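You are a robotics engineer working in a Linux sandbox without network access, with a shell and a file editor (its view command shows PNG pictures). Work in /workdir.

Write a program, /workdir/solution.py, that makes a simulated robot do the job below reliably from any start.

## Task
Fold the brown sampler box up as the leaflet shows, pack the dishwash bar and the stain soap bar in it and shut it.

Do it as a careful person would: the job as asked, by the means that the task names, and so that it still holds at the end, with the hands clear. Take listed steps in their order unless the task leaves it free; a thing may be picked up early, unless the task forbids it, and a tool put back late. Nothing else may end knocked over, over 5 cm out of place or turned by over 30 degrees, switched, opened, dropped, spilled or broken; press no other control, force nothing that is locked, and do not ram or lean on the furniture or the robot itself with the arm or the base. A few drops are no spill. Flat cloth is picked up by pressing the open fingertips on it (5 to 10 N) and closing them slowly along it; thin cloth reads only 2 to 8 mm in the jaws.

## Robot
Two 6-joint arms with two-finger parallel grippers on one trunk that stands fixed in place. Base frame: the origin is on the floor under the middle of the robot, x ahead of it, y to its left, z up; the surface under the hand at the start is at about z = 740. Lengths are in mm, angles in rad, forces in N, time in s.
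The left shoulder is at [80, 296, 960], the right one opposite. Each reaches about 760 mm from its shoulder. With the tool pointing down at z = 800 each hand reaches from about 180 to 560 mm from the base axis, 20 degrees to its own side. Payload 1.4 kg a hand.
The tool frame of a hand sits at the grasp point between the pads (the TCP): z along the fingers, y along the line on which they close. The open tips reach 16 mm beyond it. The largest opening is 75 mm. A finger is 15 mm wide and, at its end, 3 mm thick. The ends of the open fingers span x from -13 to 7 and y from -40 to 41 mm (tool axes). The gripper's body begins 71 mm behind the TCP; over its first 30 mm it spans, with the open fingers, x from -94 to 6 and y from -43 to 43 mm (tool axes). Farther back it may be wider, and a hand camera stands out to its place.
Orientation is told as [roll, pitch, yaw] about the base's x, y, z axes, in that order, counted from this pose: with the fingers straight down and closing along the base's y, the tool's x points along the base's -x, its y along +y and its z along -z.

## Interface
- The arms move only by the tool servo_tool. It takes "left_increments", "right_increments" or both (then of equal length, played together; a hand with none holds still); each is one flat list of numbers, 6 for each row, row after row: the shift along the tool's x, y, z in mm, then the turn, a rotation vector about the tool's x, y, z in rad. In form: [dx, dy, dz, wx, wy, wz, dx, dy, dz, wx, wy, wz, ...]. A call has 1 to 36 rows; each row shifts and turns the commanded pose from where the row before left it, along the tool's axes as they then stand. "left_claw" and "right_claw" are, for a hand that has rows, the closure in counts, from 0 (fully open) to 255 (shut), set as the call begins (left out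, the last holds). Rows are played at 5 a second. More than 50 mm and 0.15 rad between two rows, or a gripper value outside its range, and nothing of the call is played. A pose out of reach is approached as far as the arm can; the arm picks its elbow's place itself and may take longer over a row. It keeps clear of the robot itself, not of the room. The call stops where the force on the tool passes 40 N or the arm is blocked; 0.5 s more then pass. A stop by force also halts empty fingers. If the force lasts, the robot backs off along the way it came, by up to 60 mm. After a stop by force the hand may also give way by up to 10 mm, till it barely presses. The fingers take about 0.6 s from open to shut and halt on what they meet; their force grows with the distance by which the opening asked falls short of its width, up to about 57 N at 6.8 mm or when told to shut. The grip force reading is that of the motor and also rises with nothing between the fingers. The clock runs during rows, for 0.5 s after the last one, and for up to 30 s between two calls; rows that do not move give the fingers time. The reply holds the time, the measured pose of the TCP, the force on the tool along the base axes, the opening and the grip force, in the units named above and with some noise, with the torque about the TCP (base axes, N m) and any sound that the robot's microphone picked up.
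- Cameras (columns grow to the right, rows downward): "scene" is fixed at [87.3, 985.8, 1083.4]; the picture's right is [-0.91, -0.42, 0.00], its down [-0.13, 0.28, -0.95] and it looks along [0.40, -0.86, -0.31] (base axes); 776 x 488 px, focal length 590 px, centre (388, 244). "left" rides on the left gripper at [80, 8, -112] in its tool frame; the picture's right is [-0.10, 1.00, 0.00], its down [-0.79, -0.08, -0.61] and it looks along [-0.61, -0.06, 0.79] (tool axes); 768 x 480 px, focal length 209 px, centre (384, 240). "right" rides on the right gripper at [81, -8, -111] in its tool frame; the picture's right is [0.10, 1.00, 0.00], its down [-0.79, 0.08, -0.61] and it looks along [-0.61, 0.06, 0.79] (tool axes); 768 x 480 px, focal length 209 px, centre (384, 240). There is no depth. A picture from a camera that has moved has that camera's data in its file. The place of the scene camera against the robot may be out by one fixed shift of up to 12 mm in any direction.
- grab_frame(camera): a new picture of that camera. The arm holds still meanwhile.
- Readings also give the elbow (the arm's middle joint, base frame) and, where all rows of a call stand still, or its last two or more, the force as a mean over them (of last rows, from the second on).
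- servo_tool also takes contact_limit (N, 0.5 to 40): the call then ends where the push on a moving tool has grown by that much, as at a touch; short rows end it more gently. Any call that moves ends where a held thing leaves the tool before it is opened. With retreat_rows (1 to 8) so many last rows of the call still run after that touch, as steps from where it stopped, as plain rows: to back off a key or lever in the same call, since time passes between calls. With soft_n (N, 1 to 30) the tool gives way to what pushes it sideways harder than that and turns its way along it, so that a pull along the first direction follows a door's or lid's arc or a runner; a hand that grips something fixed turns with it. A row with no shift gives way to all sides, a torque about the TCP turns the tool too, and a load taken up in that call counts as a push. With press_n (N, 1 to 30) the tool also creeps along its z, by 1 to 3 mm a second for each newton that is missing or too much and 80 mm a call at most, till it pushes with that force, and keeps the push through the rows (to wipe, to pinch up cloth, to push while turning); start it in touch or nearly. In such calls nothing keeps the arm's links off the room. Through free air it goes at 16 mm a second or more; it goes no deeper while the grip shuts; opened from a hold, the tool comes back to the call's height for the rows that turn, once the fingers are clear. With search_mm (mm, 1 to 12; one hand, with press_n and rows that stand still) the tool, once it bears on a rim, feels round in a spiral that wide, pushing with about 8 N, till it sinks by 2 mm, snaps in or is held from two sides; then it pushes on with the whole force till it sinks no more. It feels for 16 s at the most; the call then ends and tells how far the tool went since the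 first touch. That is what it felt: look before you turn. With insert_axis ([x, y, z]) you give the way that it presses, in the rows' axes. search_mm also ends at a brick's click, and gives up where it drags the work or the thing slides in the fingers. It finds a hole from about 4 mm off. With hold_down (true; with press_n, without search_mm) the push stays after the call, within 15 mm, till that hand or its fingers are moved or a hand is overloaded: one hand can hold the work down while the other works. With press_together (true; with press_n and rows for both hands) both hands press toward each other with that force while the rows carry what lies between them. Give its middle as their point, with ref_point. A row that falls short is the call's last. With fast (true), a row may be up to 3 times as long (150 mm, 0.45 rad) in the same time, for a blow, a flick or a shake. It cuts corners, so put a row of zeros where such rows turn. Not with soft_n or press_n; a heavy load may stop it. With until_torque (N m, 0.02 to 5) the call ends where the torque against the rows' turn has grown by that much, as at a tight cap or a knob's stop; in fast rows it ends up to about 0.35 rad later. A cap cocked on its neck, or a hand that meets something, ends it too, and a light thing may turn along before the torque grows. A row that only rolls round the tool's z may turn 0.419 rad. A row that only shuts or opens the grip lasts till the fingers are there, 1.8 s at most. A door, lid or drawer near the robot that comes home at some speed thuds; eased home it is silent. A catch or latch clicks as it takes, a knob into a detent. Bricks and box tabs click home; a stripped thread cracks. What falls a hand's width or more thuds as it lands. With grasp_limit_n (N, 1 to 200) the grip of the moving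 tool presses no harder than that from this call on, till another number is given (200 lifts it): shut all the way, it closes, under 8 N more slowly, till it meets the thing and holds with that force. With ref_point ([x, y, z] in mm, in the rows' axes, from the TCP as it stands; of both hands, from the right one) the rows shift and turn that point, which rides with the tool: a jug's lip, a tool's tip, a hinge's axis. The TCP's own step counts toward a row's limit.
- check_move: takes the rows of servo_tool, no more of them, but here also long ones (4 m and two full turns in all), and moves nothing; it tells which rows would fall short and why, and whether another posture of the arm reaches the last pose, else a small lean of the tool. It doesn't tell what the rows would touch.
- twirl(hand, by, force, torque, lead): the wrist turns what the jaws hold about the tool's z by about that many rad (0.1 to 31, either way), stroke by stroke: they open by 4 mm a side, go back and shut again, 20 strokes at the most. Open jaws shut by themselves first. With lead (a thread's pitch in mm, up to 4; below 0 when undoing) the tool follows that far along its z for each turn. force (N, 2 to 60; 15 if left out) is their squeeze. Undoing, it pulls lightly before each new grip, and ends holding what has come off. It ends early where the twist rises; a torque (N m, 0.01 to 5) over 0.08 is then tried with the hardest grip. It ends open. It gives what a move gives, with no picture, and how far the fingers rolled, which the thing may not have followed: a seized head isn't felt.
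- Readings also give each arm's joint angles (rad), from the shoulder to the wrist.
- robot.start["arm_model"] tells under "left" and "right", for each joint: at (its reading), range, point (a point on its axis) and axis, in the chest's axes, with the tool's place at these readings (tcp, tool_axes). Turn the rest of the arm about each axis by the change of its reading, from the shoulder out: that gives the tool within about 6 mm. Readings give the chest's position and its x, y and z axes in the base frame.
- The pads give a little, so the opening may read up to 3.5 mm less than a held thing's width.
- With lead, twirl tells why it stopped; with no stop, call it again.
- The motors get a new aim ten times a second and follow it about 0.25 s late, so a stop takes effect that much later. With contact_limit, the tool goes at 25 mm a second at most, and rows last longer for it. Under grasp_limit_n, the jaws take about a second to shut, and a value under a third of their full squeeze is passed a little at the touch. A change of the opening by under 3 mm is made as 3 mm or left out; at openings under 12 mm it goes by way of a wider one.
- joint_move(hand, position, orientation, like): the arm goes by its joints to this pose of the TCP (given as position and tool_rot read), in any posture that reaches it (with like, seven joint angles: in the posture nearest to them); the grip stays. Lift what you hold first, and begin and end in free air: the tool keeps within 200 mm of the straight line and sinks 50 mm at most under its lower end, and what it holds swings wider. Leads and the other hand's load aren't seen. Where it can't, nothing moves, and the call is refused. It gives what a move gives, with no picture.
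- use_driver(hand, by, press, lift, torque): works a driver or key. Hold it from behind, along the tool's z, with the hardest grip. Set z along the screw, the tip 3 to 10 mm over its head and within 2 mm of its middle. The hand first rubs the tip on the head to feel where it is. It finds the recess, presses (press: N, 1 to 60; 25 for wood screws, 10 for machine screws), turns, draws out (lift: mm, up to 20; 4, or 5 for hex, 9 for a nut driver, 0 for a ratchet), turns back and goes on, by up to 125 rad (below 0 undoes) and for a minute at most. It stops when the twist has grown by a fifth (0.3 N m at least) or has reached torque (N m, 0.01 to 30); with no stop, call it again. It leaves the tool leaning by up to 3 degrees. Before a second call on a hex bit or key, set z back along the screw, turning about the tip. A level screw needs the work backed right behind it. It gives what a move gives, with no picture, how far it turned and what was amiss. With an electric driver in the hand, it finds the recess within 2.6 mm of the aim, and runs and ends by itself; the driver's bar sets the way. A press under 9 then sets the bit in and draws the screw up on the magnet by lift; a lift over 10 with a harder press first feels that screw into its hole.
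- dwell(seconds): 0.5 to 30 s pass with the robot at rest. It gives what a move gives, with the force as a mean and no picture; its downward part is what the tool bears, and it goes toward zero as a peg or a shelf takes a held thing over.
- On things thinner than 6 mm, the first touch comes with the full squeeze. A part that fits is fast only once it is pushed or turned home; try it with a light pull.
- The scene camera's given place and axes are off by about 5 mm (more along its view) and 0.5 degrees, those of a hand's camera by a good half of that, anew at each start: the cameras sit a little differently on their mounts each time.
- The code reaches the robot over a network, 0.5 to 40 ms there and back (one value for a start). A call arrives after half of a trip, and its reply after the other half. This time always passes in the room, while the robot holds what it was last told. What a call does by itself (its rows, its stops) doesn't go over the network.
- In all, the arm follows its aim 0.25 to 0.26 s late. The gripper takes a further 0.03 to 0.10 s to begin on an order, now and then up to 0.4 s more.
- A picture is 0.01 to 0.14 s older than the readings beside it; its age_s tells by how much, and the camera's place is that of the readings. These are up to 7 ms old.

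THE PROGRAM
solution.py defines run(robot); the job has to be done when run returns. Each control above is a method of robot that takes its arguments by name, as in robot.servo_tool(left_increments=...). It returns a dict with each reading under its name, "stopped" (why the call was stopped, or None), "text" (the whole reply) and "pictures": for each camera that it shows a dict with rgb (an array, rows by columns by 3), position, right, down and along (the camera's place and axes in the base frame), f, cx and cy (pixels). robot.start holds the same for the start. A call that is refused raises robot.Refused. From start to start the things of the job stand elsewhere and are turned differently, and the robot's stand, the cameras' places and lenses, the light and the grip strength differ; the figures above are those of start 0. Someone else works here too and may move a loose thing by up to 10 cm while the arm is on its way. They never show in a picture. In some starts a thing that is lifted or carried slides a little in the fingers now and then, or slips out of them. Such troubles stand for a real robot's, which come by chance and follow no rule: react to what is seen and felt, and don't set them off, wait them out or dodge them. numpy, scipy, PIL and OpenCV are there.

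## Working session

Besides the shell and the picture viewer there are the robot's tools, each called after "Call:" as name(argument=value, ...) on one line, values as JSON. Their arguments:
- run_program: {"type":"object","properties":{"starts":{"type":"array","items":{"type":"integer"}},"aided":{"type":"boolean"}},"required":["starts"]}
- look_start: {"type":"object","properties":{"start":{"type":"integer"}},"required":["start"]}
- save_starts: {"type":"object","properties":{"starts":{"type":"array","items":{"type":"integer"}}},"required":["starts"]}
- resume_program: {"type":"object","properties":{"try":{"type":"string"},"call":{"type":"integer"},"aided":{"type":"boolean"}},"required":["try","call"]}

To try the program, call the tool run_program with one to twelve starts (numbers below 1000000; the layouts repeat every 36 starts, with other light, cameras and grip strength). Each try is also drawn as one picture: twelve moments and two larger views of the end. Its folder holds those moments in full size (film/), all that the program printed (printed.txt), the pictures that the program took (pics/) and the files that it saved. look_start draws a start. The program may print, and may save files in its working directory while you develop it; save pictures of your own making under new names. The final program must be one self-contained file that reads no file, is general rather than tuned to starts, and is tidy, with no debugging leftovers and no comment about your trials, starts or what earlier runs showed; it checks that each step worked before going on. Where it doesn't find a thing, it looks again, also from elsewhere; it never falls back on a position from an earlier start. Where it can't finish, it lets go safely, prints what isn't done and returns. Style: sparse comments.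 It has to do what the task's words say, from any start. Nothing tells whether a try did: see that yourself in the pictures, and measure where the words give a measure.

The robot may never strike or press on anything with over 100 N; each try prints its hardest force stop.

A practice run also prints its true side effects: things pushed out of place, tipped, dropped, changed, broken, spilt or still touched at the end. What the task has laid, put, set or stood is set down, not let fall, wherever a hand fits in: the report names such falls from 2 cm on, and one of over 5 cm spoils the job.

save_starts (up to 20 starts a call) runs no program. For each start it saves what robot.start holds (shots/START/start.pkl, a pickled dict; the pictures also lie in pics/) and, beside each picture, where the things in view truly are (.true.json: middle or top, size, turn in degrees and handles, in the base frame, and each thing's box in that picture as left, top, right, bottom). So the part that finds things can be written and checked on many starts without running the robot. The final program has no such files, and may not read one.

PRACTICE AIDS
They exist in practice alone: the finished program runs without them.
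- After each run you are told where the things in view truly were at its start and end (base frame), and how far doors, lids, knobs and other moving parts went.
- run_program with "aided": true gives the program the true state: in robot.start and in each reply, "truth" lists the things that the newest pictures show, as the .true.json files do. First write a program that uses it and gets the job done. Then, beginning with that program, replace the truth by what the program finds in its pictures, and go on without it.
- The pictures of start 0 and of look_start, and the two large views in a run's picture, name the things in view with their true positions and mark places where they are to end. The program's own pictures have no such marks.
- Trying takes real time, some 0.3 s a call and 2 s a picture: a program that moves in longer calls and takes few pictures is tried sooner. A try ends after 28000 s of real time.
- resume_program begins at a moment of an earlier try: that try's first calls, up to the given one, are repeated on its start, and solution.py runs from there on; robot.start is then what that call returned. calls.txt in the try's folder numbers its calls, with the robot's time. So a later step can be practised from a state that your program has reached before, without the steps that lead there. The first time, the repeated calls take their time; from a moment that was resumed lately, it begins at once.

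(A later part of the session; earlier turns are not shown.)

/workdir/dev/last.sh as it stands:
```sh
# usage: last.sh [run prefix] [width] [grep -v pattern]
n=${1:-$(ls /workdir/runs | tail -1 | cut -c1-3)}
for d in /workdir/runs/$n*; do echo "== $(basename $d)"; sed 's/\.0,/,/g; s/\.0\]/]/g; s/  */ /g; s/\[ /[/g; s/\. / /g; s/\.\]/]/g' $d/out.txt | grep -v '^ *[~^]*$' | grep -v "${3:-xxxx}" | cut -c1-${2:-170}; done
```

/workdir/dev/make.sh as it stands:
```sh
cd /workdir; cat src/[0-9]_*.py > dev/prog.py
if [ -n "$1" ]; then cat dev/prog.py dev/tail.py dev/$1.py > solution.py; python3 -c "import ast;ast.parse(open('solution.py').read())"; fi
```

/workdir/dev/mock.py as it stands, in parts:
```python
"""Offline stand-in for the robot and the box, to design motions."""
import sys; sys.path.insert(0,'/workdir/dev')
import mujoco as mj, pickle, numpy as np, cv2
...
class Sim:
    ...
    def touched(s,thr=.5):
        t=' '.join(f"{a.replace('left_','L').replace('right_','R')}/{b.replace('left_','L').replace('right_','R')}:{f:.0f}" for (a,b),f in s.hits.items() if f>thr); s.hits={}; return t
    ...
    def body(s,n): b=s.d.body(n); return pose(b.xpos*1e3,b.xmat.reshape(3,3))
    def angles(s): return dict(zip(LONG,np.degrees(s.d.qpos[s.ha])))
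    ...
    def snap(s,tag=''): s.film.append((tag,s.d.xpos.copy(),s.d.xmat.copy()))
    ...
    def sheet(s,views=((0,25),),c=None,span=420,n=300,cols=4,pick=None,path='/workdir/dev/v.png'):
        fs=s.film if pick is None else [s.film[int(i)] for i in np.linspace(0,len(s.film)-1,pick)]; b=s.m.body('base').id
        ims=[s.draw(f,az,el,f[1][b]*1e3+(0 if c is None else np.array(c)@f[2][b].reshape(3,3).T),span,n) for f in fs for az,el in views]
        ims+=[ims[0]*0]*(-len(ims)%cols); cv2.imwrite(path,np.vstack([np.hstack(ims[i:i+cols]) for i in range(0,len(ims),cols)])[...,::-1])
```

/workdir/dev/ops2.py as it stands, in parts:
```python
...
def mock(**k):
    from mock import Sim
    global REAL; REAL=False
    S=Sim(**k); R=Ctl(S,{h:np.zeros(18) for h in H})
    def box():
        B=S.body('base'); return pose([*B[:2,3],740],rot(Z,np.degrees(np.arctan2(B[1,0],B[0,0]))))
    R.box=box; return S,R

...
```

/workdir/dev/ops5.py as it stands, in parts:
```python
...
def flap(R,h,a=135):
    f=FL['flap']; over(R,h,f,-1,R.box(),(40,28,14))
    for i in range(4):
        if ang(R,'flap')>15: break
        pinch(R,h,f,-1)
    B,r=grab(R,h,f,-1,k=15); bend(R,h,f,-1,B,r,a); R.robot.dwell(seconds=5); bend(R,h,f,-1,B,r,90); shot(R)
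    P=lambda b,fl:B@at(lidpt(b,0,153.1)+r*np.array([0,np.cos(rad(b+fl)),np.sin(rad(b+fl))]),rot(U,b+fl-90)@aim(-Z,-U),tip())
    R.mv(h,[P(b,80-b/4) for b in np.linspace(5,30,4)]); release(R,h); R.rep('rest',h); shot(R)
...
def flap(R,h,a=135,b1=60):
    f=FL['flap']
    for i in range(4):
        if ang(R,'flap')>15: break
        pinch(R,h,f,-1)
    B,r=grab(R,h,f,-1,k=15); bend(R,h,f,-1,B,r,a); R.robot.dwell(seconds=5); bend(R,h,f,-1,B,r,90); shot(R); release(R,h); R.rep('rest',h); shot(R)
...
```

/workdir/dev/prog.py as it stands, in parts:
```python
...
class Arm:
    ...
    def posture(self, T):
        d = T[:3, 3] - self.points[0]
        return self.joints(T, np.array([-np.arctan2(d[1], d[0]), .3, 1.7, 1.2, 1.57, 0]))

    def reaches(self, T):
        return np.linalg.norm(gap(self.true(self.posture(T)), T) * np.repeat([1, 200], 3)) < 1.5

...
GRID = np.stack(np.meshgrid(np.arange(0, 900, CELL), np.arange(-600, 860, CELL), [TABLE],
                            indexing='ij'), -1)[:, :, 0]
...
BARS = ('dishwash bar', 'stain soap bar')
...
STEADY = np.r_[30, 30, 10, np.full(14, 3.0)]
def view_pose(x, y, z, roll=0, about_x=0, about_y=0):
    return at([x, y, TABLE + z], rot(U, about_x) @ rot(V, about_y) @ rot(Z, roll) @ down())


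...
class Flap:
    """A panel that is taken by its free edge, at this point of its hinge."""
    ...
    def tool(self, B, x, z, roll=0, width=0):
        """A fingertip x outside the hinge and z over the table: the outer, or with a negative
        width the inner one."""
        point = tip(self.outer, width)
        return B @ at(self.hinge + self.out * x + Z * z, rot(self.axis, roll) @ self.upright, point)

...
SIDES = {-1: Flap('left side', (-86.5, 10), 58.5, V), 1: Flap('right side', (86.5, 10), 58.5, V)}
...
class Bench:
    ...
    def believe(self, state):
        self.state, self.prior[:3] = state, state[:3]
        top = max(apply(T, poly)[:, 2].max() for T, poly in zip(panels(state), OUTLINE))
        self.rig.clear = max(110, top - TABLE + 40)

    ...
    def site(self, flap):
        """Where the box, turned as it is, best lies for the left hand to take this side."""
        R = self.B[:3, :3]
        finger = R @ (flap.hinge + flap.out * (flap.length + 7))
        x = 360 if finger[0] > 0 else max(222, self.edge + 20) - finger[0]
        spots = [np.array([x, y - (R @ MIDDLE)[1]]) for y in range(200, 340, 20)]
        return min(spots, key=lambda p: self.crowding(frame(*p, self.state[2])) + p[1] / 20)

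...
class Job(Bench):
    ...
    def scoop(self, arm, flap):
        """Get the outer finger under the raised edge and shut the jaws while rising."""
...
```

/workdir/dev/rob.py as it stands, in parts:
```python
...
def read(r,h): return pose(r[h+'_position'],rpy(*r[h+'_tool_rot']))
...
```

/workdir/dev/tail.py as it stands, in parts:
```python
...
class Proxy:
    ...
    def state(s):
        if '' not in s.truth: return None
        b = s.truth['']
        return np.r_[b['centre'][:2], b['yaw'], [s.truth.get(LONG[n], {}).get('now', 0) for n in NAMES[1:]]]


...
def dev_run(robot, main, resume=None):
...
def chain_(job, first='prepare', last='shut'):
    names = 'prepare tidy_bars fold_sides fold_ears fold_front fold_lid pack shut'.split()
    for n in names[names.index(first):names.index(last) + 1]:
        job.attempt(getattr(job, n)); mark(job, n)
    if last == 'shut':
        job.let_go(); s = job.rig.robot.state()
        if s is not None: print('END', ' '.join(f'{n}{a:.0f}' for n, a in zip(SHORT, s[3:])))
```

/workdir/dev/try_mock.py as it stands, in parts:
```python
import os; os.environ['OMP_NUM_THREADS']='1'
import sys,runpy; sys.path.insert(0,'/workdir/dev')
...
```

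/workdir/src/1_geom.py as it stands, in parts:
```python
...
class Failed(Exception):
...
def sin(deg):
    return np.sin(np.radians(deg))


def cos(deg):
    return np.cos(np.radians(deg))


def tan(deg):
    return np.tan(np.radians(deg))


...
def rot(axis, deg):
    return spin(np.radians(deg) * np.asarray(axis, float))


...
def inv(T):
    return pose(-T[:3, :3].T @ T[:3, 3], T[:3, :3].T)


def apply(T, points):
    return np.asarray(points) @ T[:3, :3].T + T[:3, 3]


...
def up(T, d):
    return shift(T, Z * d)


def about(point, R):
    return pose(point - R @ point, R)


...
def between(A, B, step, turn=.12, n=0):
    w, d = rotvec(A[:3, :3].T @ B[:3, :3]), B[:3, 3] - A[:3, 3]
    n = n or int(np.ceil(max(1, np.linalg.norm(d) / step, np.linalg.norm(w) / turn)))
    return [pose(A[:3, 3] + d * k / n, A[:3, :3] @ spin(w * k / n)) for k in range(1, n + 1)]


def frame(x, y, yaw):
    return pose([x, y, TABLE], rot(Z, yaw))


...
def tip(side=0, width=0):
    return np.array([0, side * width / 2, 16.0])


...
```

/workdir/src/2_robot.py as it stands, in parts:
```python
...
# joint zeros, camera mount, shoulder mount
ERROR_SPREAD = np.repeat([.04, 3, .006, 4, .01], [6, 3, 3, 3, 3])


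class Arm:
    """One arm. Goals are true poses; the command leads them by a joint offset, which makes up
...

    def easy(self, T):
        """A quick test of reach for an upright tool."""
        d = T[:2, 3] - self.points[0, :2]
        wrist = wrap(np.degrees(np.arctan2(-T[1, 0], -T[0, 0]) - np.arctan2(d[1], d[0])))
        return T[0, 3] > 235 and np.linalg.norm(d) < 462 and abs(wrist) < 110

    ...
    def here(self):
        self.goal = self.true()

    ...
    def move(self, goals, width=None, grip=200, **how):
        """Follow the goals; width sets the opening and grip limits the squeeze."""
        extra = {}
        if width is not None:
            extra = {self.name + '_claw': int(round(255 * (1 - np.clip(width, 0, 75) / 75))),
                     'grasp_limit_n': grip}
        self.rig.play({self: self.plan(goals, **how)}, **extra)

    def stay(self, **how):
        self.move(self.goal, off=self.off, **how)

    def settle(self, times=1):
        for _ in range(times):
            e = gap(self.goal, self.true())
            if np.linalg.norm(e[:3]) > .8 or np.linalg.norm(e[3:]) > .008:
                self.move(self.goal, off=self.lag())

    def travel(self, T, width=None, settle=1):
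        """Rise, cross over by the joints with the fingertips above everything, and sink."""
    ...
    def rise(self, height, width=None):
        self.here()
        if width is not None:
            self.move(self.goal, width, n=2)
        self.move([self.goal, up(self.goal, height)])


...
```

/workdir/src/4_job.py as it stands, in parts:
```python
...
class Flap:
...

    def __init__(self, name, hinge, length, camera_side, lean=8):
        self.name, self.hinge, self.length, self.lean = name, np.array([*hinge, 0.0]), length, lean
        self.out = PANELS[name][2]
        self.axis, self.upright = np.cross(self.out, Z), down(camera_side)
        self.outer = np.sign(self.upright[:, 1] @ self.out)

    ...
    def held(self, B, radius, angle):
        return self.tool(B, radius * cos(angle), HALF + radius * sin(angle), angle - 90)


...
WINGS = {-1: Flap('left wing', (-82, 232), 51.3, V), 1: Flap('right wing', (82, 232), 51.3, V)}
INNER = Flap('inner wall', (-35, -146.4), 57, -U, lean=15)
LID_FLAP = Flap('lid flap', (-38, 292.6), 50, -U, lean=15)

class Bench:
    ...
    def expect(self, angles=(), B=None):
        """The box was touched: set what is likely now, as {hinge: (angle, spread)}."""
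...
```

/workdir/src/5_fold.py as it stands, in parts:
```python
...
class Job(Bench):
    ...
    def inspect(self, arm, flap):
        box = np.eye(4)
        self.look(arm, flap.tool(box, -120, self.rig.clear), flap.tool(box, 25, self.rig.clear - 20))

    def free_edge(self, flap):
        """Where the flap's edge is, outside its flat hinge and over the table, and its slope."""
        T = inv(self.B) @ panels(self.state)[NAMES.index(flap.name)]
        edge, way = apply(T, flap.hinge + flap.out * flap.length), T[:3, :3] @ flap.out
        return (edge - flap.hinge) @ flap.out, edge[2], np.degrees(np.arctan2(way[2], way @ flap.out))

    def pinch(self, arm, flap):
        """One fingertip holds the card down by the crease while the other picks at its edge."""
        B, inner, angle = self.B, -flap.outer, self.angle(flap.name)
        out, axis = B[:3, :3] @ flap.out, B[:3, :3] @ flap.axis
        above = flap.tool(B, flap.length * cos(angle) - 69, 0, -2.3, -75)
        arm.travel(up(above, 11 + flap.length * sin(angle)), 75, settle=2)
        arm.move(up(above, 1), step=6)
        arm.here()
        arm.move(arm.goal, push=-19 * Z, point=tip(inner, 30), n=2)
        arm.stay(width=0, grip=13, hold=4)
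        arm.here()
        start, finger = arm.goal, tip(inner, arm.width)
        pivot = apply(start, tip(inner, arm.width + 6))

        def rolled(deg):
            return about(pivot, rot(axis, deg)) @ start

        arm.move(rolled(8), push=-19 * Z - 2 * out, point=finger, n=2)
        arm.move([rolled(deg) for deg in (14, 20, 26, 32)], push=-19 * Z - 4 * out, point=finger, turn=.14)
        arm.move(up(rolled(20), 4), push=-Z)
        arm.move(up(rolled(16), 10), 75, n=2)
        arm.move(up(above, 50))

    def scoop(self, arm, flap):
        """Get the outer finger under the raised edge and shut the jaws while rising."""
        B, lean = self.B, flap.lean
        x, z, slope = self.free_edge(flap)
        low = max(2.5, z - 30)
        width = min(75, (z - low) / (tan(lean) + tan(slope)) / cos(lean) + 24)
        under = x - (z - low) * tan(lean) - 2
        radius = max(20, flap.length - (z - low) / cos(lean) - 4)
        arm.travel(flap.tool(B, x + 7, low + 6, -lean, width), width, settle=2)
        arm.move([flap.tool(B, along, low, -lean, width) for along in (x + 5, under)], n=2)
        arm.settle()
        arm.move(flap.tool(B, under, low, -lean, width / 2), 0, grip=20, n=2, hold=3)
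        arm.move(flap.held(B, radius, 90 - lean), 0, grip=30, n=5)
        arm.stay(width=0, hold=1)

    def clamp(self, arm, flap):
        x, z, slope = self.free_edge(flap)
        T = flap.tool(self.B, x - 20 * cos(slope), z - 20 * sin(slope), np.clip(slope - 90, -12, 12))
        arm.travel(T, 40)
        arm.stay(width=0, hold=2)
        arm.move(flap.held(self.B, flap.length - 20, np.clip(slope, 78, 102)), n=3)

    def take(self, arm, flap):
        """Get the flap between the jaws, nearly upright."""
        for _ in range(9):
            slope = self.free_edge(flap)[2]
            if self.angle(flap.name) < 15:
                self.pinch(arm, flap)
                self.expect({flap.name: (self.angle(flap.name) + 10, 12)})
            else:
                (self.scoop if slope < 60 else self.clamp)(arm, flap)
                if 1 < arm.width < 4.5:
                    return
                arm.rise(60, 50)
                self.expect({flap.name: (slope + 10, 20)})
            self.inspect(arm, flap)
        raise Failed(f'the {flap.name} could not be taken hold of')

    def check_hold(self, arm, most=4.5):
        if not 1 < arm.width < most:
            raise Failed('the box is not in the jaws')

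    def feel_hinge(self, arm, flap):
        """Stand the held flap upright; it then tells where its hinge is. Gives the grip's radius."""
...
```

```bash
mkdir -p /workdir/dev && cd /workdir && cat > dev/mj.py <<'EOF'
"""Job on the mock, with looks replaced by the truth."""
import os; os.environ['OMP_NUM_THREADS']='1'
import sys; sys.path.insert(0,'/workdir/dev')
import mock, prog; from prog import *
np.set_printoptions(precision=1,suppress=True,linewidth=200)
ORDER='sideR sideL bearR bearL fearR fearL front top inner back lid wingR wingL flap'.split()
class R:
    def __init__(s,S): s.S=S; s.start=S.start; s.maxF=0; s.log=None
    def fix(s,r):
        if r.get('sound'): r['text']+=' heard: click, click'
        for h in('left','right'): s.maxF=max(s.maxF,np.linalg.norm(r[h+'_force']))
        if s.log: s.log(r)
        return r
    def servo_tool(s,**k): return s.fix(s.S.servo_tool(**k))
    def dwell(s,**k): return s.fix(s.S.dwell(**k))
def truth(S):
    B=S.body('base'); a=S.angles()
    return np.r_[B[:2,3],np.degrees(np.arctan2(B[1,0],B[0,0])),[a[n] for n in ORDER]]
class MJ(Job):
    err=np.zeros(17)
    def look(s,arm,*poses):
        s.spread=STEADY.copy(); s.prior=truth(s.rig.robot.S)+s.err; s.believe(s.prior.copy())
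    def seek_bar(s,name):
        B=s.rig.robot.S.body('bar%d'%BARS.index(name)); return np.r_[B[:2,3],np.degrees(np.arctan2(B[1,0],B[0,0]))]
def make(arms=None,**k):
    S=mock.Sim(arms=arms,**k); job=MJ(R(S)); job.edge=k.get('edge',215); job.room=np.maximum(0,job.edge+425-GRID[...,0]); job.look(None)
    return S,job
EOF
cat > dev/t1.py <<'EOF'
from mj import *
ang=float(sys.argv[1])
box=(398,255,142); flap=Flap('right side',(86.5,10),58.5,-V)
S,job=make(box=box,sets={'sideR':ang},arms={'left':flap.tool(frame(*box),60,60),'right':view_pose(300,-260,140)},bars=((325,-453,169),(450,-467,138)))
print(job.state[:5])
def log(r):
    S.snap(f"w{r['left_gripper_width']}"); print(truth(S)[:4],r['left_gripper_width'],np.array(r['left_force']),apply(inv(S.body('base'))@S.body('left'),tip()),S.touched())
job.rig.robot.log=log
job.scoop(job.left,flap)
S.sheet(views=((box[2]-90,0),),c=[110,0,10],span=200,cols=4)
EOF
cd dev; python3 t1.py 19
```

```text
[398.  255.  142.   17.5   0. ]
[398.  255.  142.   17.5] 60.9 [0.1 4.5 7.8] [128.4   9.7  11.3] 
[398.  255.  142.   17.5] 60.9 [0.2 4.5 7.9] [126.7  11.3  10.2] 
[398.  255.  142.   17.5] 60.9 [0.2 4.5 7.9] [126.7  11.3  10.2] 
[398.  255.  142.   17.5] 60.9 [-6.7  4.3  4.9] [114.8  11.5   4.5] 
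[398.  255.  142.   17.5] 60.9 [-6.7  4.4  5.1] [113.8  11.6   4.2] 
[401.7 254.7 142.1  19.1] 35.3 [ 1.4 -6.6 10.3] [125.5  13.6   6.6] Lm0/sideR:20 Lp0/sideR:24
[419.6 264.4 147.7  78.7] 2.7 [1.1 2.1 2.5] [95.  13.5 42.8] Lp0/sideR:47 Lm0/sideR:34
[407.7 266.9 147.7  81. ] 0.7 [0.4 0.3 4.9] [93.8 13.  40.2] Lp0/sideR:69 Lm0/sideR:71
```

View /workdir/dev/v.png

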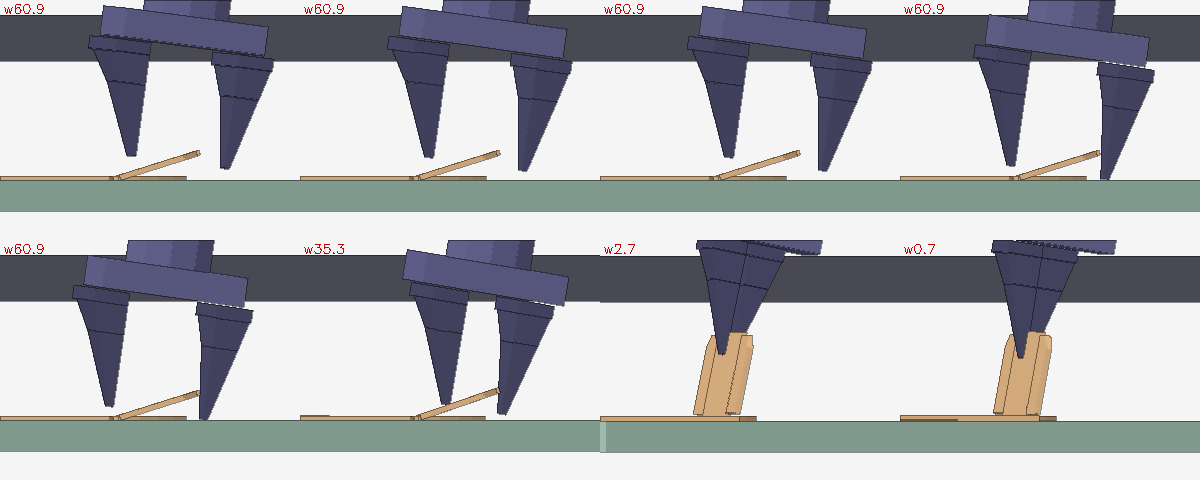

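```bash
cd /workdir; grep -n -A16 "def scoop" dev/ops*.py | cut -c1-220 | head -70; ls runs/044_start4 | head -20; sed -n 100,114p runs/044_start4/calls.txt | cut -c1-250
```

```text
dev/ops4.py:70:def scoop(R,h,f,sg,B,k=20,z0=3,push=2,d1=27):
dev/ops4.py-71-    K=rad(k); hz=z0+75*np.sin(K)-4; d0=(hz-z0)/np.cos(K); c=np.array([0,81.5,1.5])
dev/ops4.py-72-    def P(s,d,w,x=0): s=rad(s); return f.tool(B,sg,f.L*np.cos(s)-d*np.sin(K)+x+1.5*np.sin(s),max(z0,f.L*np.sin(s)-d*np.cos(K)),-k,w)
dev/ops4.py-73-    T=P(0,0,75,8); q=app(np.linalg.inv(B)@T,tip())
dev/ops4.py-74-    R.mv(h,[pose(T[:3,3]+B[:3,:3]@(app(about(c,U,b),q)-q),T[:3,:3]) for b in (48,32,16,3)],claw=0,grip=200); R.settle(h,1); shot(R)
dev/ops4.py-75-    R.mv(h,[T,P(0,d0,75,-push)],n=2); R.settle(h,1); R.rep('edge',h); shot(R)
dev/ops4.py-76-    for s,d in ((12,d0),(24,d0),(38,d0*.6+d1*.4),(54,d1)):
dev/ops4.py-77-        g=rad(90-k-s); w=d*np.tan(g)+3/np.cos(g); R.mv(h,P(s,d,w,-push),claw=counts(w),n=2); R.rep(f's{s}',h)
dev/ops4.py-78-    shot(R); R.mv(h,P(90-k,d1,3),claw=255,n=2,hold=1); R.rep('bite',h); return f.L-d1
dev/ops4.py-79-def wing(R,h,n,sg,B,k):
dev/ops4.py-80-    f=FL[n]; r=scoop(R,h,f,sg,B,k); bend(R,h,f,sg,B,r,90); flatten(R,h,f,sg)
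dev/ops4.py-81-def flap(R,h,B,a=135):
dev/ops4.py-82-    f=FL['flap']; r=scoop(R,h,f,-1,B,25); bend(R,h,f,-1,B,r,a); R.robot.dwell(seconds=5); bend(R,h,f,-1,B,r,90); shot(R)
dev/ops4.py-83-    P=lambda b,fl:B@at(lidpt(b,0,153.1)+r*np.array([0,np.cos(rad(b+fl)),np.sin(rad(b+fl))]),rot(U,b+fl-90)@aim(-Z,-U),tip())
dev/ops4.py-84-    R.mv(h,[P(b,80-b/4) for b in np.linspace(5,32,4)]); release(R,h); R.rep('rest',h); shot(R)
dev/ops4.py-85-def over(R,h,f,sg,B,bs=(42,28,14)):
dev/ops4.py-86-    T=f.tool(B,sg,f.L-69,12,0,75,False); q=app(np.linalg.inv(B)@T,tip()); c=np.array([0,81.5,1.5])
calls.txt
film
film.png
log.pkl
mark_c113.pkl
mark_c127.pkl
mark_c141.pkl
mark_c155.pkl
mark_c169.pkl
mark_c183.pkl
mark_c205.pkl
mark_c209.pkl
mark_c220.pkl
mark_c231.pkl
mark_c246.pkl
mark_c261.pkl
mark_c283.pkl
mark_c288.pkl
mark_c303.pkl
mark_c311.pkl
100 149.8 s servo_tool
101 150.5 s servo_tool
102 151.2 s servo_tool
103 152.6 s servo_tool
104 153.3 s servo_tool
105 155.0 s servo_tool
106 156.5 s servo_tool
107 157.4 s servo_tool
108 158.3 s servo_tool
109 159.4 s servo_tool
110 161.1 s servo_tool
111 161.1 s grab_frame
112 163.1 s servo_tool
113 163.1 s grab_frame
114 165.1 s servo_tool
```

```bash
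cd /workdir/dev && cat > t2.py <<'EOF'
from mj import *
S,job=make()
for edge in (165,265,315):
  job.edge=edge
  for yaw in (-40,-20,0,20,40):
    out=[]
    for su,cs in ((-1,V),(-1,-V),(1,V)):
        if su>0 and yaw not in (0,20): continue
        flap=Flap(SIDES[su].name,SIDES[su].hinge[:2],58.5,cs)
        job.believe(np.r_[400,200,yaw,np.zeros(14)]); job.room=np.maximum(0,job.edge+425-GRID[...,0])
        p=job.site(flap) if su<0 else (362,130); B=frame(*p,yaw)
        T=flap.tool(B,-10,3,0,-69); piv=apply(T,tip(-flap.outer,75)); ax=B[:3,:3]@flap.axis
        ok=[d for d in range(-40,70,5) if job.left.reaches(about(piv,rot(ax,d))@T)]
        out.append((su,int(cs[1]),np.round(p),(min(ok),max(ok)) if ok else None))
    print(edge,yaw,out)
EOF
python3 t2.py
```

```text
165 -40 [(-1, 1, array([332., 148.]), (-20, 55)), (-1, -1, array([332., 148.]), (-40, 55))]
165 -20 [(-1, 1, array([361., 136.]), (-40, 50)), (-1, -1, array([361., 136.]), (-30, 50))]
165 0 [(-1, 1, array([374., 132.]), (-40, 50)), (-1, -1, array([374., 132.]), (5, 50)), (1, 1, array([362, 130]), (-15, 65))]
165 20 [(-1, 1, array([368., 136.]), (-40, 55)), (-1, -1, array([368., 136.]), (50, 60)), (1, 1, array([362, 130]), (-20, 65))]
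165 40 [(-1, 1, array([345., 148.]), (-40, 65)), (-1, -1, array([345., 148.]), (65, 65))]
265 -40 [(-1, 1, array([395., 148.]), (-40, 45)), (-1, -1, array([395., 148.]), (-40, 45))]
265 -20 [(-1, 1, array([424., 136.]), (-40, 40)), (-1, -1, array([424., 136.]), (-40, 40))]
265 0 [(-1, 1, array([437., 132.]), (-40, 40)), (-1, -1, array([437., 132.]), (-25, 40)), (1, 1, array([362, 130]), (-15, 65))]
265 20 [(-1, 1, array([431., 136.]), (-40, 45)), (-1, -1, array([431., 136.]), (45, 50)), (1, 1, array([362, 130]), (-20, 65))]
265 40 [(-1, 1, array([408., 148.]), (-40, 55)), (-1, -1, array([408., 148.]), (65, 65))]
315 -40 [(-1, 1, array([445., 148.]), (-40, 40)), (-1, -1, array([445., 148.]), (-40, 35))]
315 -20 [(-1, 1, array([474., 136.]), (-40, 35)), (-1, -1, array([474., 136.]), (-40, 35))]
315 0 [(-1, 1, array([487., 132.]), (-40, 30)), (-1, -1, array([487., 132.]), (-40, 35)), (1, 1, array([362, 130]), (-15, 65))]
315 20 [(-1, 1, array([481., 136.]), (-40, 35)), (-1, -1, array([481., 136.]), (40, 40)), (1, 1, array([362, 130]), (-20, 65))]
315 40 [(-1, 1, array([458., 148.]), (-40, 45)), (-1, -1, array([458., 148.]), None)]
```

```bash
cd /workdir && python3 - <<'EOF'
import re
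def sub(f,a,b,n=1):
    s=open(f).read(); assert s.count(a)>=1,(f,a); assert n==0 or s.count(a)==n,(f,a,s.count(a)); open(f,'w').write(s.replace(a,b))
sub('src/2_robot.py',"""ERROR_SPREAD = np.repeat([.04, 3, .006, 4, .01], [6, 3, 3, 3, 3])
""","""ERROR_SPREAD = np.repeat([.04, 3, .006, 4, .01], [6, 3, 3, 3, 3])
HAND = np.array([(x, y * side, z) for side in (-1, 1)
                 for x, y, z in ((98, 12, -120), (-94, 48, -70), (0, 48, -70), (-45, 30, -175))])
""")
sub('src/2_robot.py',"""    def easy(self, T):""","""    def fits(self, T):
        return self.reaches(T) and apply(T, HAND)[:, 0].min() > 150

    def easy(self, T):""")
sub('src/4_job.py',"""    def __init__(self, name, hinge, length, camera_side, lean=8):
        self.name, self.hinge, self.length, self.lean = name, np.array([*hinge, 0.0]), length, lean
""","""    def __init__(self, name, hinge, length, camera_side, span=69, roll=48):
        self.name, self.hinge, self.length = name, np.array([*hinge, 0.0]), length
        self.span, self.roll = span, roll
""")
sub('src/4_job.py',"INNER = Flap('inner wall', (-35, -146.4), 57, -U, lean=15)","INNER = Flap('inner wall', (-35, -146.4), 58.5, -U, span=60, roll=36)")
sub('src/4_job.py',"50, -U, lean=15)","50, -U)")
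s=open('src/5_fold.py').read()
a=s.index("    def pinch("); b=s.index("    def clamp(")
s=s[:a]+'''    def pinch(self, arm, flap):
        """One fingertip holds the card down by the crease while the other picks at its edge."""
        B, inner, angle, width = self.B, -flap.outer, self.angle(flap.name), flap.span + 6
        out, axis = B[:3, :3] @ flap.out, B[:3, :3] @ flap.axis
        above = flap.tool(B, flap.length * cos(angle) - flap.span, 0, -2.3, -width)
        arm.travel(up(above, 11 + flap.length * sin(angle)), width, settle=2)
        arm.move(up(above, 1), step=6)
        arm.here()
        arm.move(arm.goal, push=-19 * Z, point=tip(inner, 30), n=2)
        arm.stay(width=0, grip=13, hold=4)
        arm.here()
        start, finger = arm.goal, tip(inner, arm.width)
        pivot = apply(start, tip(inner, arm.width + 6))

        def rolled(deg):
            return about(pivot, rot(axis, deg)) @ start

        roll = next((deg for deg in range(flap.roll, 26, -4) if arm.fits(rolled(deg + 4))), 26)
        arm.move(rolled(8), push=-19 * Z - 2 * out, point=finger, n=2)
        arm.move(rolled(roll), push=-19 * Z - 4 * out, point=finger, turn=.11) if 0 else \\
            arm.move([rolled(deg) for deg in np.linspace(14, roll, roll // 7)], push=-19 * Z - 4 * out,
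                     point=finger, turn=.14)
        arm.move(up(rolled(roll - 12), 4), push=-Z)
        arm.move(up(rolled(roll - 16), 10), width, n=2)
        arm.move(up(above, 55))

    def scoop_lean(self, arm, flap):
        x = self.free_edge(flap)[0] + 10
        return next((deg for deg in (20, 16, 12) if arm.fits(flap.tool(self.B, x, 8, -deg - 3, 60))), 8)

    def scoop(self, arm, flap, lean):
        """Get the outer finger under the raised edge and shut the jaws while rising."""
        B = self.B
        x, z, slope = self.free_edge(flap)
        low = max(2.5, z - 30)
        width = min(75, (z - low) / (tan(lean) + tan(slope)) / cos(lean) + 24)
        under = x - (z - low) * tan(lean) - 2
        radius = max(20, flap.length - (z - low) / cos(lean) - 4)
        arm.travel(flap.tool(B, x + 7, low + 6, -lean, width), width, settle=2)
        arm.move([flap.tool(B, along, low, -lean, width) for along in (x + 5, under)], n=2)
        arm.settle()
        bitten = flap.tool(B, under, low, -lean, width / 2)
        arm.move(bitten, 0, grip=22, n=2, hold=3)
        way = between(bitten, flap.held(B, radius, 90 - lean), 0, n=20)
        arm.move([way[k] for k in (1, 3, 5, 8, 11, 15, 19)], 0, grip=32, n=1)
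        arm.stay(width=0, hold=1)

'''+s[b:]
s=s.replace('''        arm.move(rolled(roll), push=-19 * Z - 4 * out, point=finger, turn=.11) if 0 else \\
            arm.move([rolled(deg) for deg in np.linspace(14, roll, roll // 7)], push=-19 * Z - 4 * out,
                     point=finger, turn=.14)
''','''        arc = [rolled(deg) for deg in np.linspace(14, roll, roll // 7)]
        arm.move(arc, push=-19 * Z - 4 * out, point=finger, turn=.14)
''')
a=s.index("    def take("); b=s.index("    def check_hold(")
s=s[:a]+'''    def take(self, arm, flap):
        """Get the flap between the jaws, nearly upright."""
        misses = 0
        for _ in range(8):
            slope, lean = self.free_edge(flap)[2], self.scoop_lean(arm, flap)
            if self.angle(flap.name) < max(14, 32 - lean) + 4 * misses:
                self.pinch(arm, flap)
                self.expect({flap.name: (self.angle(flap.name) + 14, 12)})
            else:
                self.scoop(arm, flap, lean) if slope < 60 else self.clamp(arm, flap)
                if 1 < arm.width < 4.8:
                    return
                arm.rise(60, 50)
                self.expect({flap.name: (slope + 10, 20)})
                misses += 1
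                if misses > 2:
                    break
            self.inspect(arm, flap)
        raise Failed(f'the {flap.name} could not be taken hold of')

'''+s[b:]
s=s.replace("def check_hold(self, arm, most=4.5)","def check_hold(self, arm, most=4.8)")
open('src/5_fold.py','w').write(s)
EOF
sh dev/make.sh; cd dev; cat > t1.py <<'EOF'
from mj import *
for box,flap,n,arm,sets in (((398,255,142),Flap('right side',(86.5,10),58.5,-V),0,'left',{}),((362,130,15),SIDES[1],0,'left',{'sideL':88}),((397,67,0),INNER,8,'right',dict(sideL=88,sideR=88,bearR=91,bearL=91,fearR=91,fearL=91))):
  for seed,mu in ((1,.7),(2,.5),(3,1.)):
    arms={'left':view_pose(300,360,140),'right':view_pose(300,-260,140)}; arms[arm]=flap.tool(frame(*box),30,90)
    S,job=make(box=box,sets=sets,arms=arms,seed=seed,mu=mu,bars=((325,-453,169),(450,-467,138)))
    a=getattr(job,arm); tr=[]
    def look(*x): MJ.look(job,None); tr.append(round(job.angle(flap.name)))
    job.look=look
    try: job.take(a,flap); r='ok'
    except Failed as e: r=e
    print(flap.name,mu,tr,r,a.width,truth(S)[:3],round(truth(S)[3+n]),round(job.rig.robot.maxF),S.touched(25))
EOF
time python3 t1.py
```

```text
right side 0.7 [18, 31, 40] ok 2.7 [418.1 247.8 146.3] 78 27 Lm0/sideR:54 Lp0/sideR:52
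right side 0.5 [0, 0, 0, 0, 15, 29, 40, 42] the right side could not be taken hold of 50.0 [438.3 232.4 146.2] 42 30 Lp0/sideR:45 Lm0/sideR:41
right side 1.0 [18, 30, 40, 42] the right side could not be taken hold of 50.0 [455.9 226.7 146.4] 42 25 base/Lp0:25 Lm0/sideR:61 Lp0/sideR:60
right side 0.7 [18] an arm was held up 52.6 [353.8 127.4  14.5] 18 101 base/Lm0:28 Lp0/sideR:34 Lm0/sideR:27
right side 0.5 [19, 32, 37, 38] the right side could not be taken hold of 50.0 [302.8 115.4   8.9] 38 33 Lp0/sideR:54 Lm0/sideR:58
right side 1.0 [17] an arm was held up 52.1 [352.  126.2  14.9] 17 52 
inner wall 0.7 [0, 0, 0, 0, 0, 0, 0, 0] the inner wall could not be taken hold of 65.9 [399.5  85.7   5.7] 0 22 Rp0/top:26 inner/Rp0:38
inner wall 0.5 [0, 0, 0, 0, 0, 0, 0, 0] the inner wall could not be taken hold of 65.9 [402.2  83.2   0.8] 0 25 inner/Rp0:39 inner/Rm0:26
inner wall 1.0 [11, 21, 31, 31] the inner wall could not be taken hold of 50.0 [414.2 103.1  -1. ] 32 32 inner/Rm0:60 inner/Rp0:78
real	0m58.751s
user	0m58.570s
sys	0m0.075s
```

```bash
cd /workdir/dev; cat > t2.py <<'EOF'
from mj import *
box=(362,130,15); flap=SIDES[1]
arms={'left':flap.tool(frame(*box),30,90),'right':view_pose(300,-260,140)}
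S,job=make(box=box,sets={'sideL':88,'sideR':19},arms=arms,seed=1,bars=((325,-453,169),(450,-467,138)))
def log(r):
    S.snap(f"w{r['left_gripper_width']}"); print(truth(S)[:4],r['left_gripper_width'],np.array(r['left_force']),np.round(r['left_joint angles'],2).tolist(),S.touched())
job.rig.robot.log=log
print(job.scoop_lean(job.left,flap), job.left.limits.round(2).tolist())
job.scoop(job.left,flap,job.scoop_lean(job.left,flap))
EOF
python3 t2.py
```

```text
12 [[-2.58, -1.54, 0.03, -1.54, 0.03, -2.06], [3.02, 2.06, 3.05, 1.54, 3.11, 2.06]]
[362.  130.   15.   17.6] 56.2 [ 3.1 -2.9  3.2] [0.34, 1.14, 0.0, 0.91, 1.26, 1.46, -0.98] 
[362.  130.   15.   17.6] 56.2 [ 2.7 -2.8  3.3] [0.33, 1.15, 0.0, 0.91, 1.25, 1.45, -0.98] 
[359.4 129.4  14.6  17.5] 56.2 [15.8 -3.3 -1.1] [0.35, 1.11, 0.0, 1.03, 1.19, 1.45, -0.98] 
[358.9 129.1  14.5  17.5] 56.2 [15.6 -3.3 -1. ] [0.35, 1.1, 0.0, 1.03, 1.18, 1.45, -0.97] 
[357.1 128.9  14.4  22.8] 22.0 [-6.3 -0.4  6.4] [0.34, 1.16, 0.0, 0.91, 1.25, 1.45, -0.98] Lp0/sideR:22 Lm0/sideR:20
[355.6 128.8  14.7  76.7] 2.7 [14.5 -5.2  7.5] [0.37, 0.99, 0.0, 1.11, 1.23, 1.43, -0.96] Lp0/sideR:33 Lm0/sideR:28
[358.4 129.9  15.5  77.8] 1.8 [ 0.7 -0.2  5.2] [0.37, 0.99, 0.0, 1.11, 1.22, 1.44, -0.95] Lp0/sideR:60 Lm0/sideR:68
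```

```bash
cd /workdir/dev; sed -i 's/^job.scoop.*/try: job.pinch(job.left,flap)\nexcept Failed: pass\nS.sheet(views=((box[2]-90,0),),c=[90,0,30],span=260,cols=4)/' t2.py; python3 t2.py
```

```text
12 [[-2.58, -1.54, 0.03, -1.54, 0.03, -2.06], [3.02, 2.06, 3.05, 1.54, 3.11, 2.06]]
[362.  130.   15.   17.6] 75.0 [ 1.4 -2.   3.4] [0.39, 0.91, 0.0, 1.3, 0.97, 1.55, -0.92] 
[362.  130.   15.   17.6] 75.0 [ 1.2 -2.4  3.6] [0.39, 0.91, 0.0, 1.3, 0.96, 1.55, -0.92] 
[362.  130.   15.   17.6] 75.0 [ 1.7 -1.2  3.5] [0.39, 0.96, 0.0, 1.32, 0.9, 1.55, -0.92] 
[362.  130.   15.   17.6] 74.8 [ 0.3 -0.2 15.2] [0.39, 0.96, 0.0, 1.32, 0.89, 1.55, -0.92] Lp0/table:12
[361.  129.3  14.8  18.2] 54.7 [ 0.   0.  14.7] [0.39, 0.96, 0.0, 1.32, 0.88, 1.55, -0.92] Lp0/table:10 base/Lm0:16 Lp0/sideR:14 Lm0/sideR:17
[361.  129.3  14.8  25.8] 54.7 [13.  -2.6 17.8] [0.42, 0.86, 0.0, 1.51, 0.69, 1.63, -0.89] Lp0/sideR:15 Lm0/sideR:18 base/Lm0:7
[361.  129.3  14.8  66.3] 51.9 [ 7.4  1.  22.4] [0.64, 0.67, 0.0, 2.17, -0.27, 2.16, -0.85] Lp0/sideR:21 base/Lm0:12 Lm0/sideR:10
[363.3 129.4  14.9  62.3] 39.7 [-4.7 -1.3  4. ] [0.57, 0.65, 0.0, 2.02, 0.03, 2.02, -0.84] Lp0/sideR:21 Lm0/sideR:12
[358.7 127.9  14.4  28.7] 75.0 [-3.8  0.5 -2.2] [0.55, 0.65, 0.0, 1.96, 0.14, 1.95, -0.84] Lp0/sideR:1
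[358.7 127.9  14.4  28.7] 75.0 [-12.4   2.9  -0.1] [0.39, 0.87, 0.0, 1.27, 1.03, 1.55, -0.92] 
```

```bash
cd /workdir/dev; cat > t2.py <<'EOF'
from mj import *
box=(362,130,15); flap=SIDES[1]
arms={'left':flap.tool(frame(*box),30,90),'right':view_pose(300,-260,140)}
S,job=make(box=box,sets={'sideL':88},arms=arms,seed=1,bars=((325,-453,169),(450,-467,138)))
def log(r):
    S.snap(f"w{r['left_gripper_width']}"); print(truth(S)[:4],r['left_gripper_width'],np.array(r['left_force']),np.round(r['left_joint angles'],2).tolist(),S.touched(),r['stopped'])
job.pinch(job.left,flap); job.look(None); S.touched()
job.rig.robot.log=log
try: job.take(job.left,flap)
except Failed: pass
EOF
python3 t2.py
```

```text
[353.8 127.4  14.5  17.6] 52.6 [ 91.8 -29.9  28.4] [0.34, 1.24, 0.0, 0.32, 1.5, 1.43, -0.99]  force limit
```

```bash
cd /workdir && cat > dev/ed.py <<'EOF'
def sub(f,a,b,n=1):
    f={'g':'1_geom','r':'2_robot','v':'3_vision','j':'4_job','f':'5_fold'}.get(f,f); f=f if '/' in f else f'/workdir/src/{f}.py'
    s=open(f).read(); assert s.count(a)>=1,(f,a); assert n==0 or s.count(a)==n,(f,a,s.count(a)); open(f,'w').write(s.replace(a,b))
def block(f,start,end,new):
    f={'g':'1_geom','r':'2_robot','v':'3_vision','j':'4_job','f':'5_fold'}.get(f,f); f=f if '/' in f else f'/workdir/src/{f}.py'
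    s=open(f).read(); assert s.count(start)==1,(start,s.count(start)); a=s.index(start); b=s.index(end,a+1) if end else len(s); open(f,'w').write(s[:a]+new+s[b:])
EOF
cd dev; python3 - <<'EOF'
from ed import *
sub('r',"        return self.reaches(T) and apply(T, HAND)[:, 0].min() > 150","""        \"\"\"In reach with the elbow well bent, and clear of the trunk.\"\"\"
        return self.reaches(T) and self.posture(T)[2] > .6 and apply(T, HAND)[:, 0].min() > 150""")
EOF
cd ..; cat > dev/m1.py <<'EOF'


def run(robot): dev_run(robot, lambda job: chain_(job, 'fold_sides', 'fold_front'), '044_start4/mark_c69')
EOF
sh dev/make.sh m1; python3 dev/dry.py "[(400,200,140,215),(420,100,-20,315),(420,100,30,165)]" 7
```

```text
400 200 140 215
 at [354.1 256.8 140. ]
  fold_sides t149 n83 p18 [360.  80.   0.];  fold_ears t304 n167 p46 [375.  70.   0.];  fold_front t375 n215 p56 [370.  50.   0.];  fold_lid t583 n339 p80 [360.  35.   0.];  pack t621 n358 p84 [360.  35.   0.];  shut t658 n376 p88 [360.  35.   0.];  let_go t666 n382 p88 [360.  35.   0.];
420 100 -20 315
 at [479.4 139.4 -20. ]
  fold_sides t142 n75 p16 [360.  80.   0.];  fold_ears t297 n159 p44 [415.  70.   0.];  fold_front t370 n207 p54 [385.  50.   0.];  fold_lid t579 n331 p78 [360.  35.   0.];  pack t617 n350 p82 [360.  35.   0.];  shut t654 n368 p86 [360.  35.   0.];  let_go t662 n374 p86 [360.  35.   0.];
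420 100 30 165
 at [353.7 144.4  30. ]
  fold_sides t151 n86 p18 [360.  80.   0.];  fold_ears t305 n170 p46 [375.  70.   0.];  fold_front t377 n218 p56 [370.  50.   0.];  fold_lid t584 n342 p80 [360.  35.   0.];  pack t623 n361 p84 [360.  35.   0.];  shut t659 n379 p88 [360.  35.   0.];  let_go t668 n385 p88 [360.  35.   0.];
```

Call:
resume_program(try="044_start4", call=69, aided=true)

```text
start 4: the program ran to its end; ended at 599 s after 356 calls; force stops 0; side effects: none; picture: runs/045_start4/film.png
truly, at the start (base frame, mm): brown sampler box middle [494.0, 226.0, 741.0], turned 140.0 degrees; dishwash bar middle [358.0, -318.0, 749.0], turned -124.0 degrees; brown sampler box inside top [493.0, 224.0, 743.0], turned 140.0 degrees; stain soap bar middle [499.0, -303.0, 749.0], turned -93.0 degrees; brown sampler box right back ear middle [336.0, 219.0, 741.0], turned to 0.0 degrees (shut 90.0, open 0.0); brown sampler box back wall middle [422.0, 141.0, 741.0], turned to -0.0 degrees (shut 90.0, open 0.0); brown sampler box right lid wing middle [272.0, 126.0, 741.0], turned to 0.0 degrees (shut 90.0, open 0.0); brown sampler box lid flap middle [289.0, -16.0, 741.0], turned to 0.0 degrees (shut 90.0, open 0.0); brown sampler box lid middle [354.0, 61.0, 741.0], turned to -0.0 degrees (shut 90.0, open 0.0); brown sampler box right side middle [406.0, 301.0, 741.0], turned to -0.0 degrees (shut 90.0, open 0.0); brown sampler box left lid wing middle [431.0, -9.0, 741.0], turned to 0.0 degrees (shut 90.0, open 0.0); brown sampler box left back ear middle [512.0, 69.0, 741.0], turned to 0.0 degrees (shut 90.0, open 0.0); brown sampler box left side middle [582.0, 151.0, 741.0], turned to -0.0 degrees (shut 90.0, open 0.0); brown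 sampler box right front ear middle [476.0, 383.0, 741.0], turned to -0.0 degrees (shut 90.0, open 0.0); brown sampler box front wall middle [566.0, 310.0, 741.0], turned to -0.0 degrees (shut 90.0, open 0.0); brown sampler box wall top middle [587.0, 335.0, 741.0], turned to 0.0 degrees (shut 90.0, open 0.0)
truly, at the end (base frame, mm): brown sampler box middle [404.0, 65.0, 741.0], turned 7.0 degrees; dishwash bar middle [358.0, -318.0, 749.0], turned -124.0 degrees; brown sampler box inside top [404.0, 67.0, 743.0], turned 7.0 degrees; stain soap bar middle [499.0, -303.0, 749.0], turned -93.0 degrees; brown sampler box left front ear middle [357.0, -20.0, 771.0], turned to 89.6 degrees (shut 90.0, open 0.0); brown sampler box wall top middle [414.0, -13.0, 800.0], turned to 80.5 degrees (shut 90.0, open 0.0); brown sampler box left back ear middle [337.0, 136.0, 771.0], turned to 89.8 degrees (shut 90.0, open 0.0); brown sampler box back wall middle [390.0, 175.0, 742.0], turned to 0.0 degrees (shut 90.0, open 0.0); brown sampler box front wall middle [415.0, -16.0, 771.0], turned to 89.6 degrees (shut 90.0, open 0.0); brown sampler box inner wall middle [414.0, -9.0, 772.0], turned to 98.7 degrees (shut 90.0, open 0.0); brown sampler box lid middle [377.0, 280.0, 742.0], turned to -0.0 degrees (shut 90.0, open 0.0); brown sampler box right back ear middle [451.0, 150.0, 771.0], turned to 90.1 degrees (shut 90.0, open 0.0); brown sampler box left side middle [318.0, 54.0, 771.0], turned to 88.9 degrees (shut 90.0, open 0.0); brown sampler box left lid wing middle [273.0, 270.0, 742.0], turned to 0.1 degrees (shut 90.0, open 0.0); brown sampler box right front ear middle [471.0, -5.0, 771.0], turned to 89.6 degrees (shut 90.0, open 0.0); brown sampler box right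 lid wing middle [480.0, 296.0, 742.0], turned to 0.4 degrees (shut 90.0, open 0.0)
truly, parts that move: brown sampler box right back ear turns from 90 (shut) to 0 (open) degrees: 0 at the start, -27 to 172.1 on the way, 90.1 at the end; brown sampler box back wall turns from 90 (shut) to 0 (open) degrees: -0 at the start, -0.5 to 1.2 on the way, 0 at the end; brown sampler box right lid wing turns from 90 (shut) to 0 (open) degrees: 0 at the start, 0 to 0.4 on the way, 0.4 at the end; brown sampler box lid flap turns from 90 (shut) to 0 (open) degrees: 0 at the start, 0 to 0 on the way, -0 at the end; brown sampler box lid turns from 90 (shut) to 0 (open) degrees: -0 at the start, -0.3 to 0.1 on the way, -0 at the end; brown sampler box right side turns from 90 (shut) to 0 (open) degrees: -0 at the start, -0 to 147.4 on the way, 88.9 at the end; brown sampler box left lid wing turns from 90 (shut) to 0 (open) degrees: 0 at the start, 0 to 0.2 on the way, 0.1 at the end; brown sampler box left back ear turns from 90 (shut) to 0 (open) degrees: 0 at the start, -27 to 172.1 on the way, 89.8 at the end
```

```bash
cd /workdir; sh dev/last.sh "" 130
```

```text
== 045_start4
L0 c74 t108 fold_side q0.99 [397 256 142] e[-0.2 -0.3 -0.1] 
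 slip take>pinch:1058
L1 c90 t132 take q0.99 [396 256 141] e[-0.3 0.4 -0.3] RS20(+0)
 felt r37 w2.1 [7.2 2.4]
L2 c113 t176 fold_side q0.97 [365 124 17] e[0.2 -2 -0.3] RS88(-0) RB-12(-0) RF-12(+0)
L3 c117 t180 fold_side q0.98 [366 123 17] e[1.1 -3.2 -0 ] 
L4 c128 t194 bring q0.99 [406 132 18] e[0.5 -0.8 0.2] 
L5 c139 t206 bring q0.99 [426 135 18] e[-0.2 -0.5 0.3] 
L6 c154 t231 take q0.99 [428 135 18] e[-0.4 -2.3 -0.4] LS18(-0)
 felt r40 w3.6 [-12.5 2 ]
L7 c176 t269 fold_side q0.98 [357 87 2] e[-1.1 -0.1 -0.4] LS88(+0) LB-12(+1) LF-12(+1)
MARK fold_sides c176 t269 pics16 real122 cpu4
L8 c181 t279 fold_ears q0.97 [356 87 3] e[-1.5 -0.4 0 ] 
sag r 2.1
L9 c196 t302 fold_ear q0.98 [356 66 0] e[-1.6 -2.8 -0.8] 
L10 c204 t312 fold_ear q0.99 [356 66 1] e[-0.8 -1.8 -0.1] RB49(-1)
L11 c213 t325 fold_ear q0.99 [356 65 1] e[-2.2 -2.2 0.1] RB91(-3)
L12 c223 t337 fold_ear q0.96 [358 66 1] e[-1.3 -0.7 0.1] 
L13 c231 t347 fold_ear q0.96 [357 66 1] e[-2.1 -1 0.1] RF47(-1)
L14 c240 t360 fold_ear q0.97 [358 67 1] e[-1.8 -0.3 0.3] RF91(-3)
L15 c247 t370 fold_ears q0.97 [351 68 0] e[0.4 2 -0.4] 
L16 c257 t382 fold_ear q0.99 [379 64 -1] e[-0.9 -1.6 -0.5] 
L17 c265 t393 fold_ear q0.99 [383 64 -1] e[0.2 -1.2 0.2] LB49(-1)
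L18 c274 t406 fold_ear q0.99 [381 62 -1] e[-0.5 -1.4 -0.2] LB90(-2)
L19 c284 t418 fold_ear q0.96 [384 62 -1] e[-0.7 -0.4 -0.2] 
L20 c292 t428 fold_ear q0.95 [386 63 0] e[-0.8 -0.3 -0.2] LF48(-1)
L21 c301 t441 fold_ear q0.95 [387 63 0] e[-0.5 -2 0.2] LF91(-3)
MARK fold_ears c303 t444 pics44 real295 cpu11
L22 c308 t453 fold_front q0.98 [396 64 0] e[1.9 -0.7 -0.7] 
 slip take>pinch:1058
L23 c324 t476 take q0.99 [393 61 0] e[0.6 -0.3 -0.4] IN8(+1)
L24 c339 t498 take q0.99 [395 54 -1] e[0.9 -0.7 -0.2] IN16(+3)
L25 c353 t514 fold_front q0.99 [384 63 -2] e[0.7 -0.6 -0.2] TOP5(-5) IN61(+3)
L26 c365 t528 fold_front q0.98 [382 64 -3] e[0 0.6 -0.6] FW33(+0) IN34(+0)
 slip fold_front>roll_front:1320
 F r [-13 -4 27] fold_front>roll_front:1328
L27 c390 t558 fold_front q0.98 [393 62 2] e[1.1 0.4 -0.3] FW52(-1) TOP36(-1) IN74(+1)
L28 c394 t562 fold_front q0.99 [392 63 2] e[0.3 0.6 -0.4] 
 slip fold_front>roll_front:1316
 slip fold_front>roll_front:1320
 slip fold_front>roll_front:1320
 heard: click, click fold_front>roll_front:1328
L29 c425 t599 fold_front q0.98 [402 61 7] e[0.9 0.5 0.2] LF90(+7) FW90(+0) TOP80(+4) IN99(+1)
MARK fold_front c425 t599 pics60 real417 cpu16
MARK end c425 t599 pics60 real417 cpu16
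```

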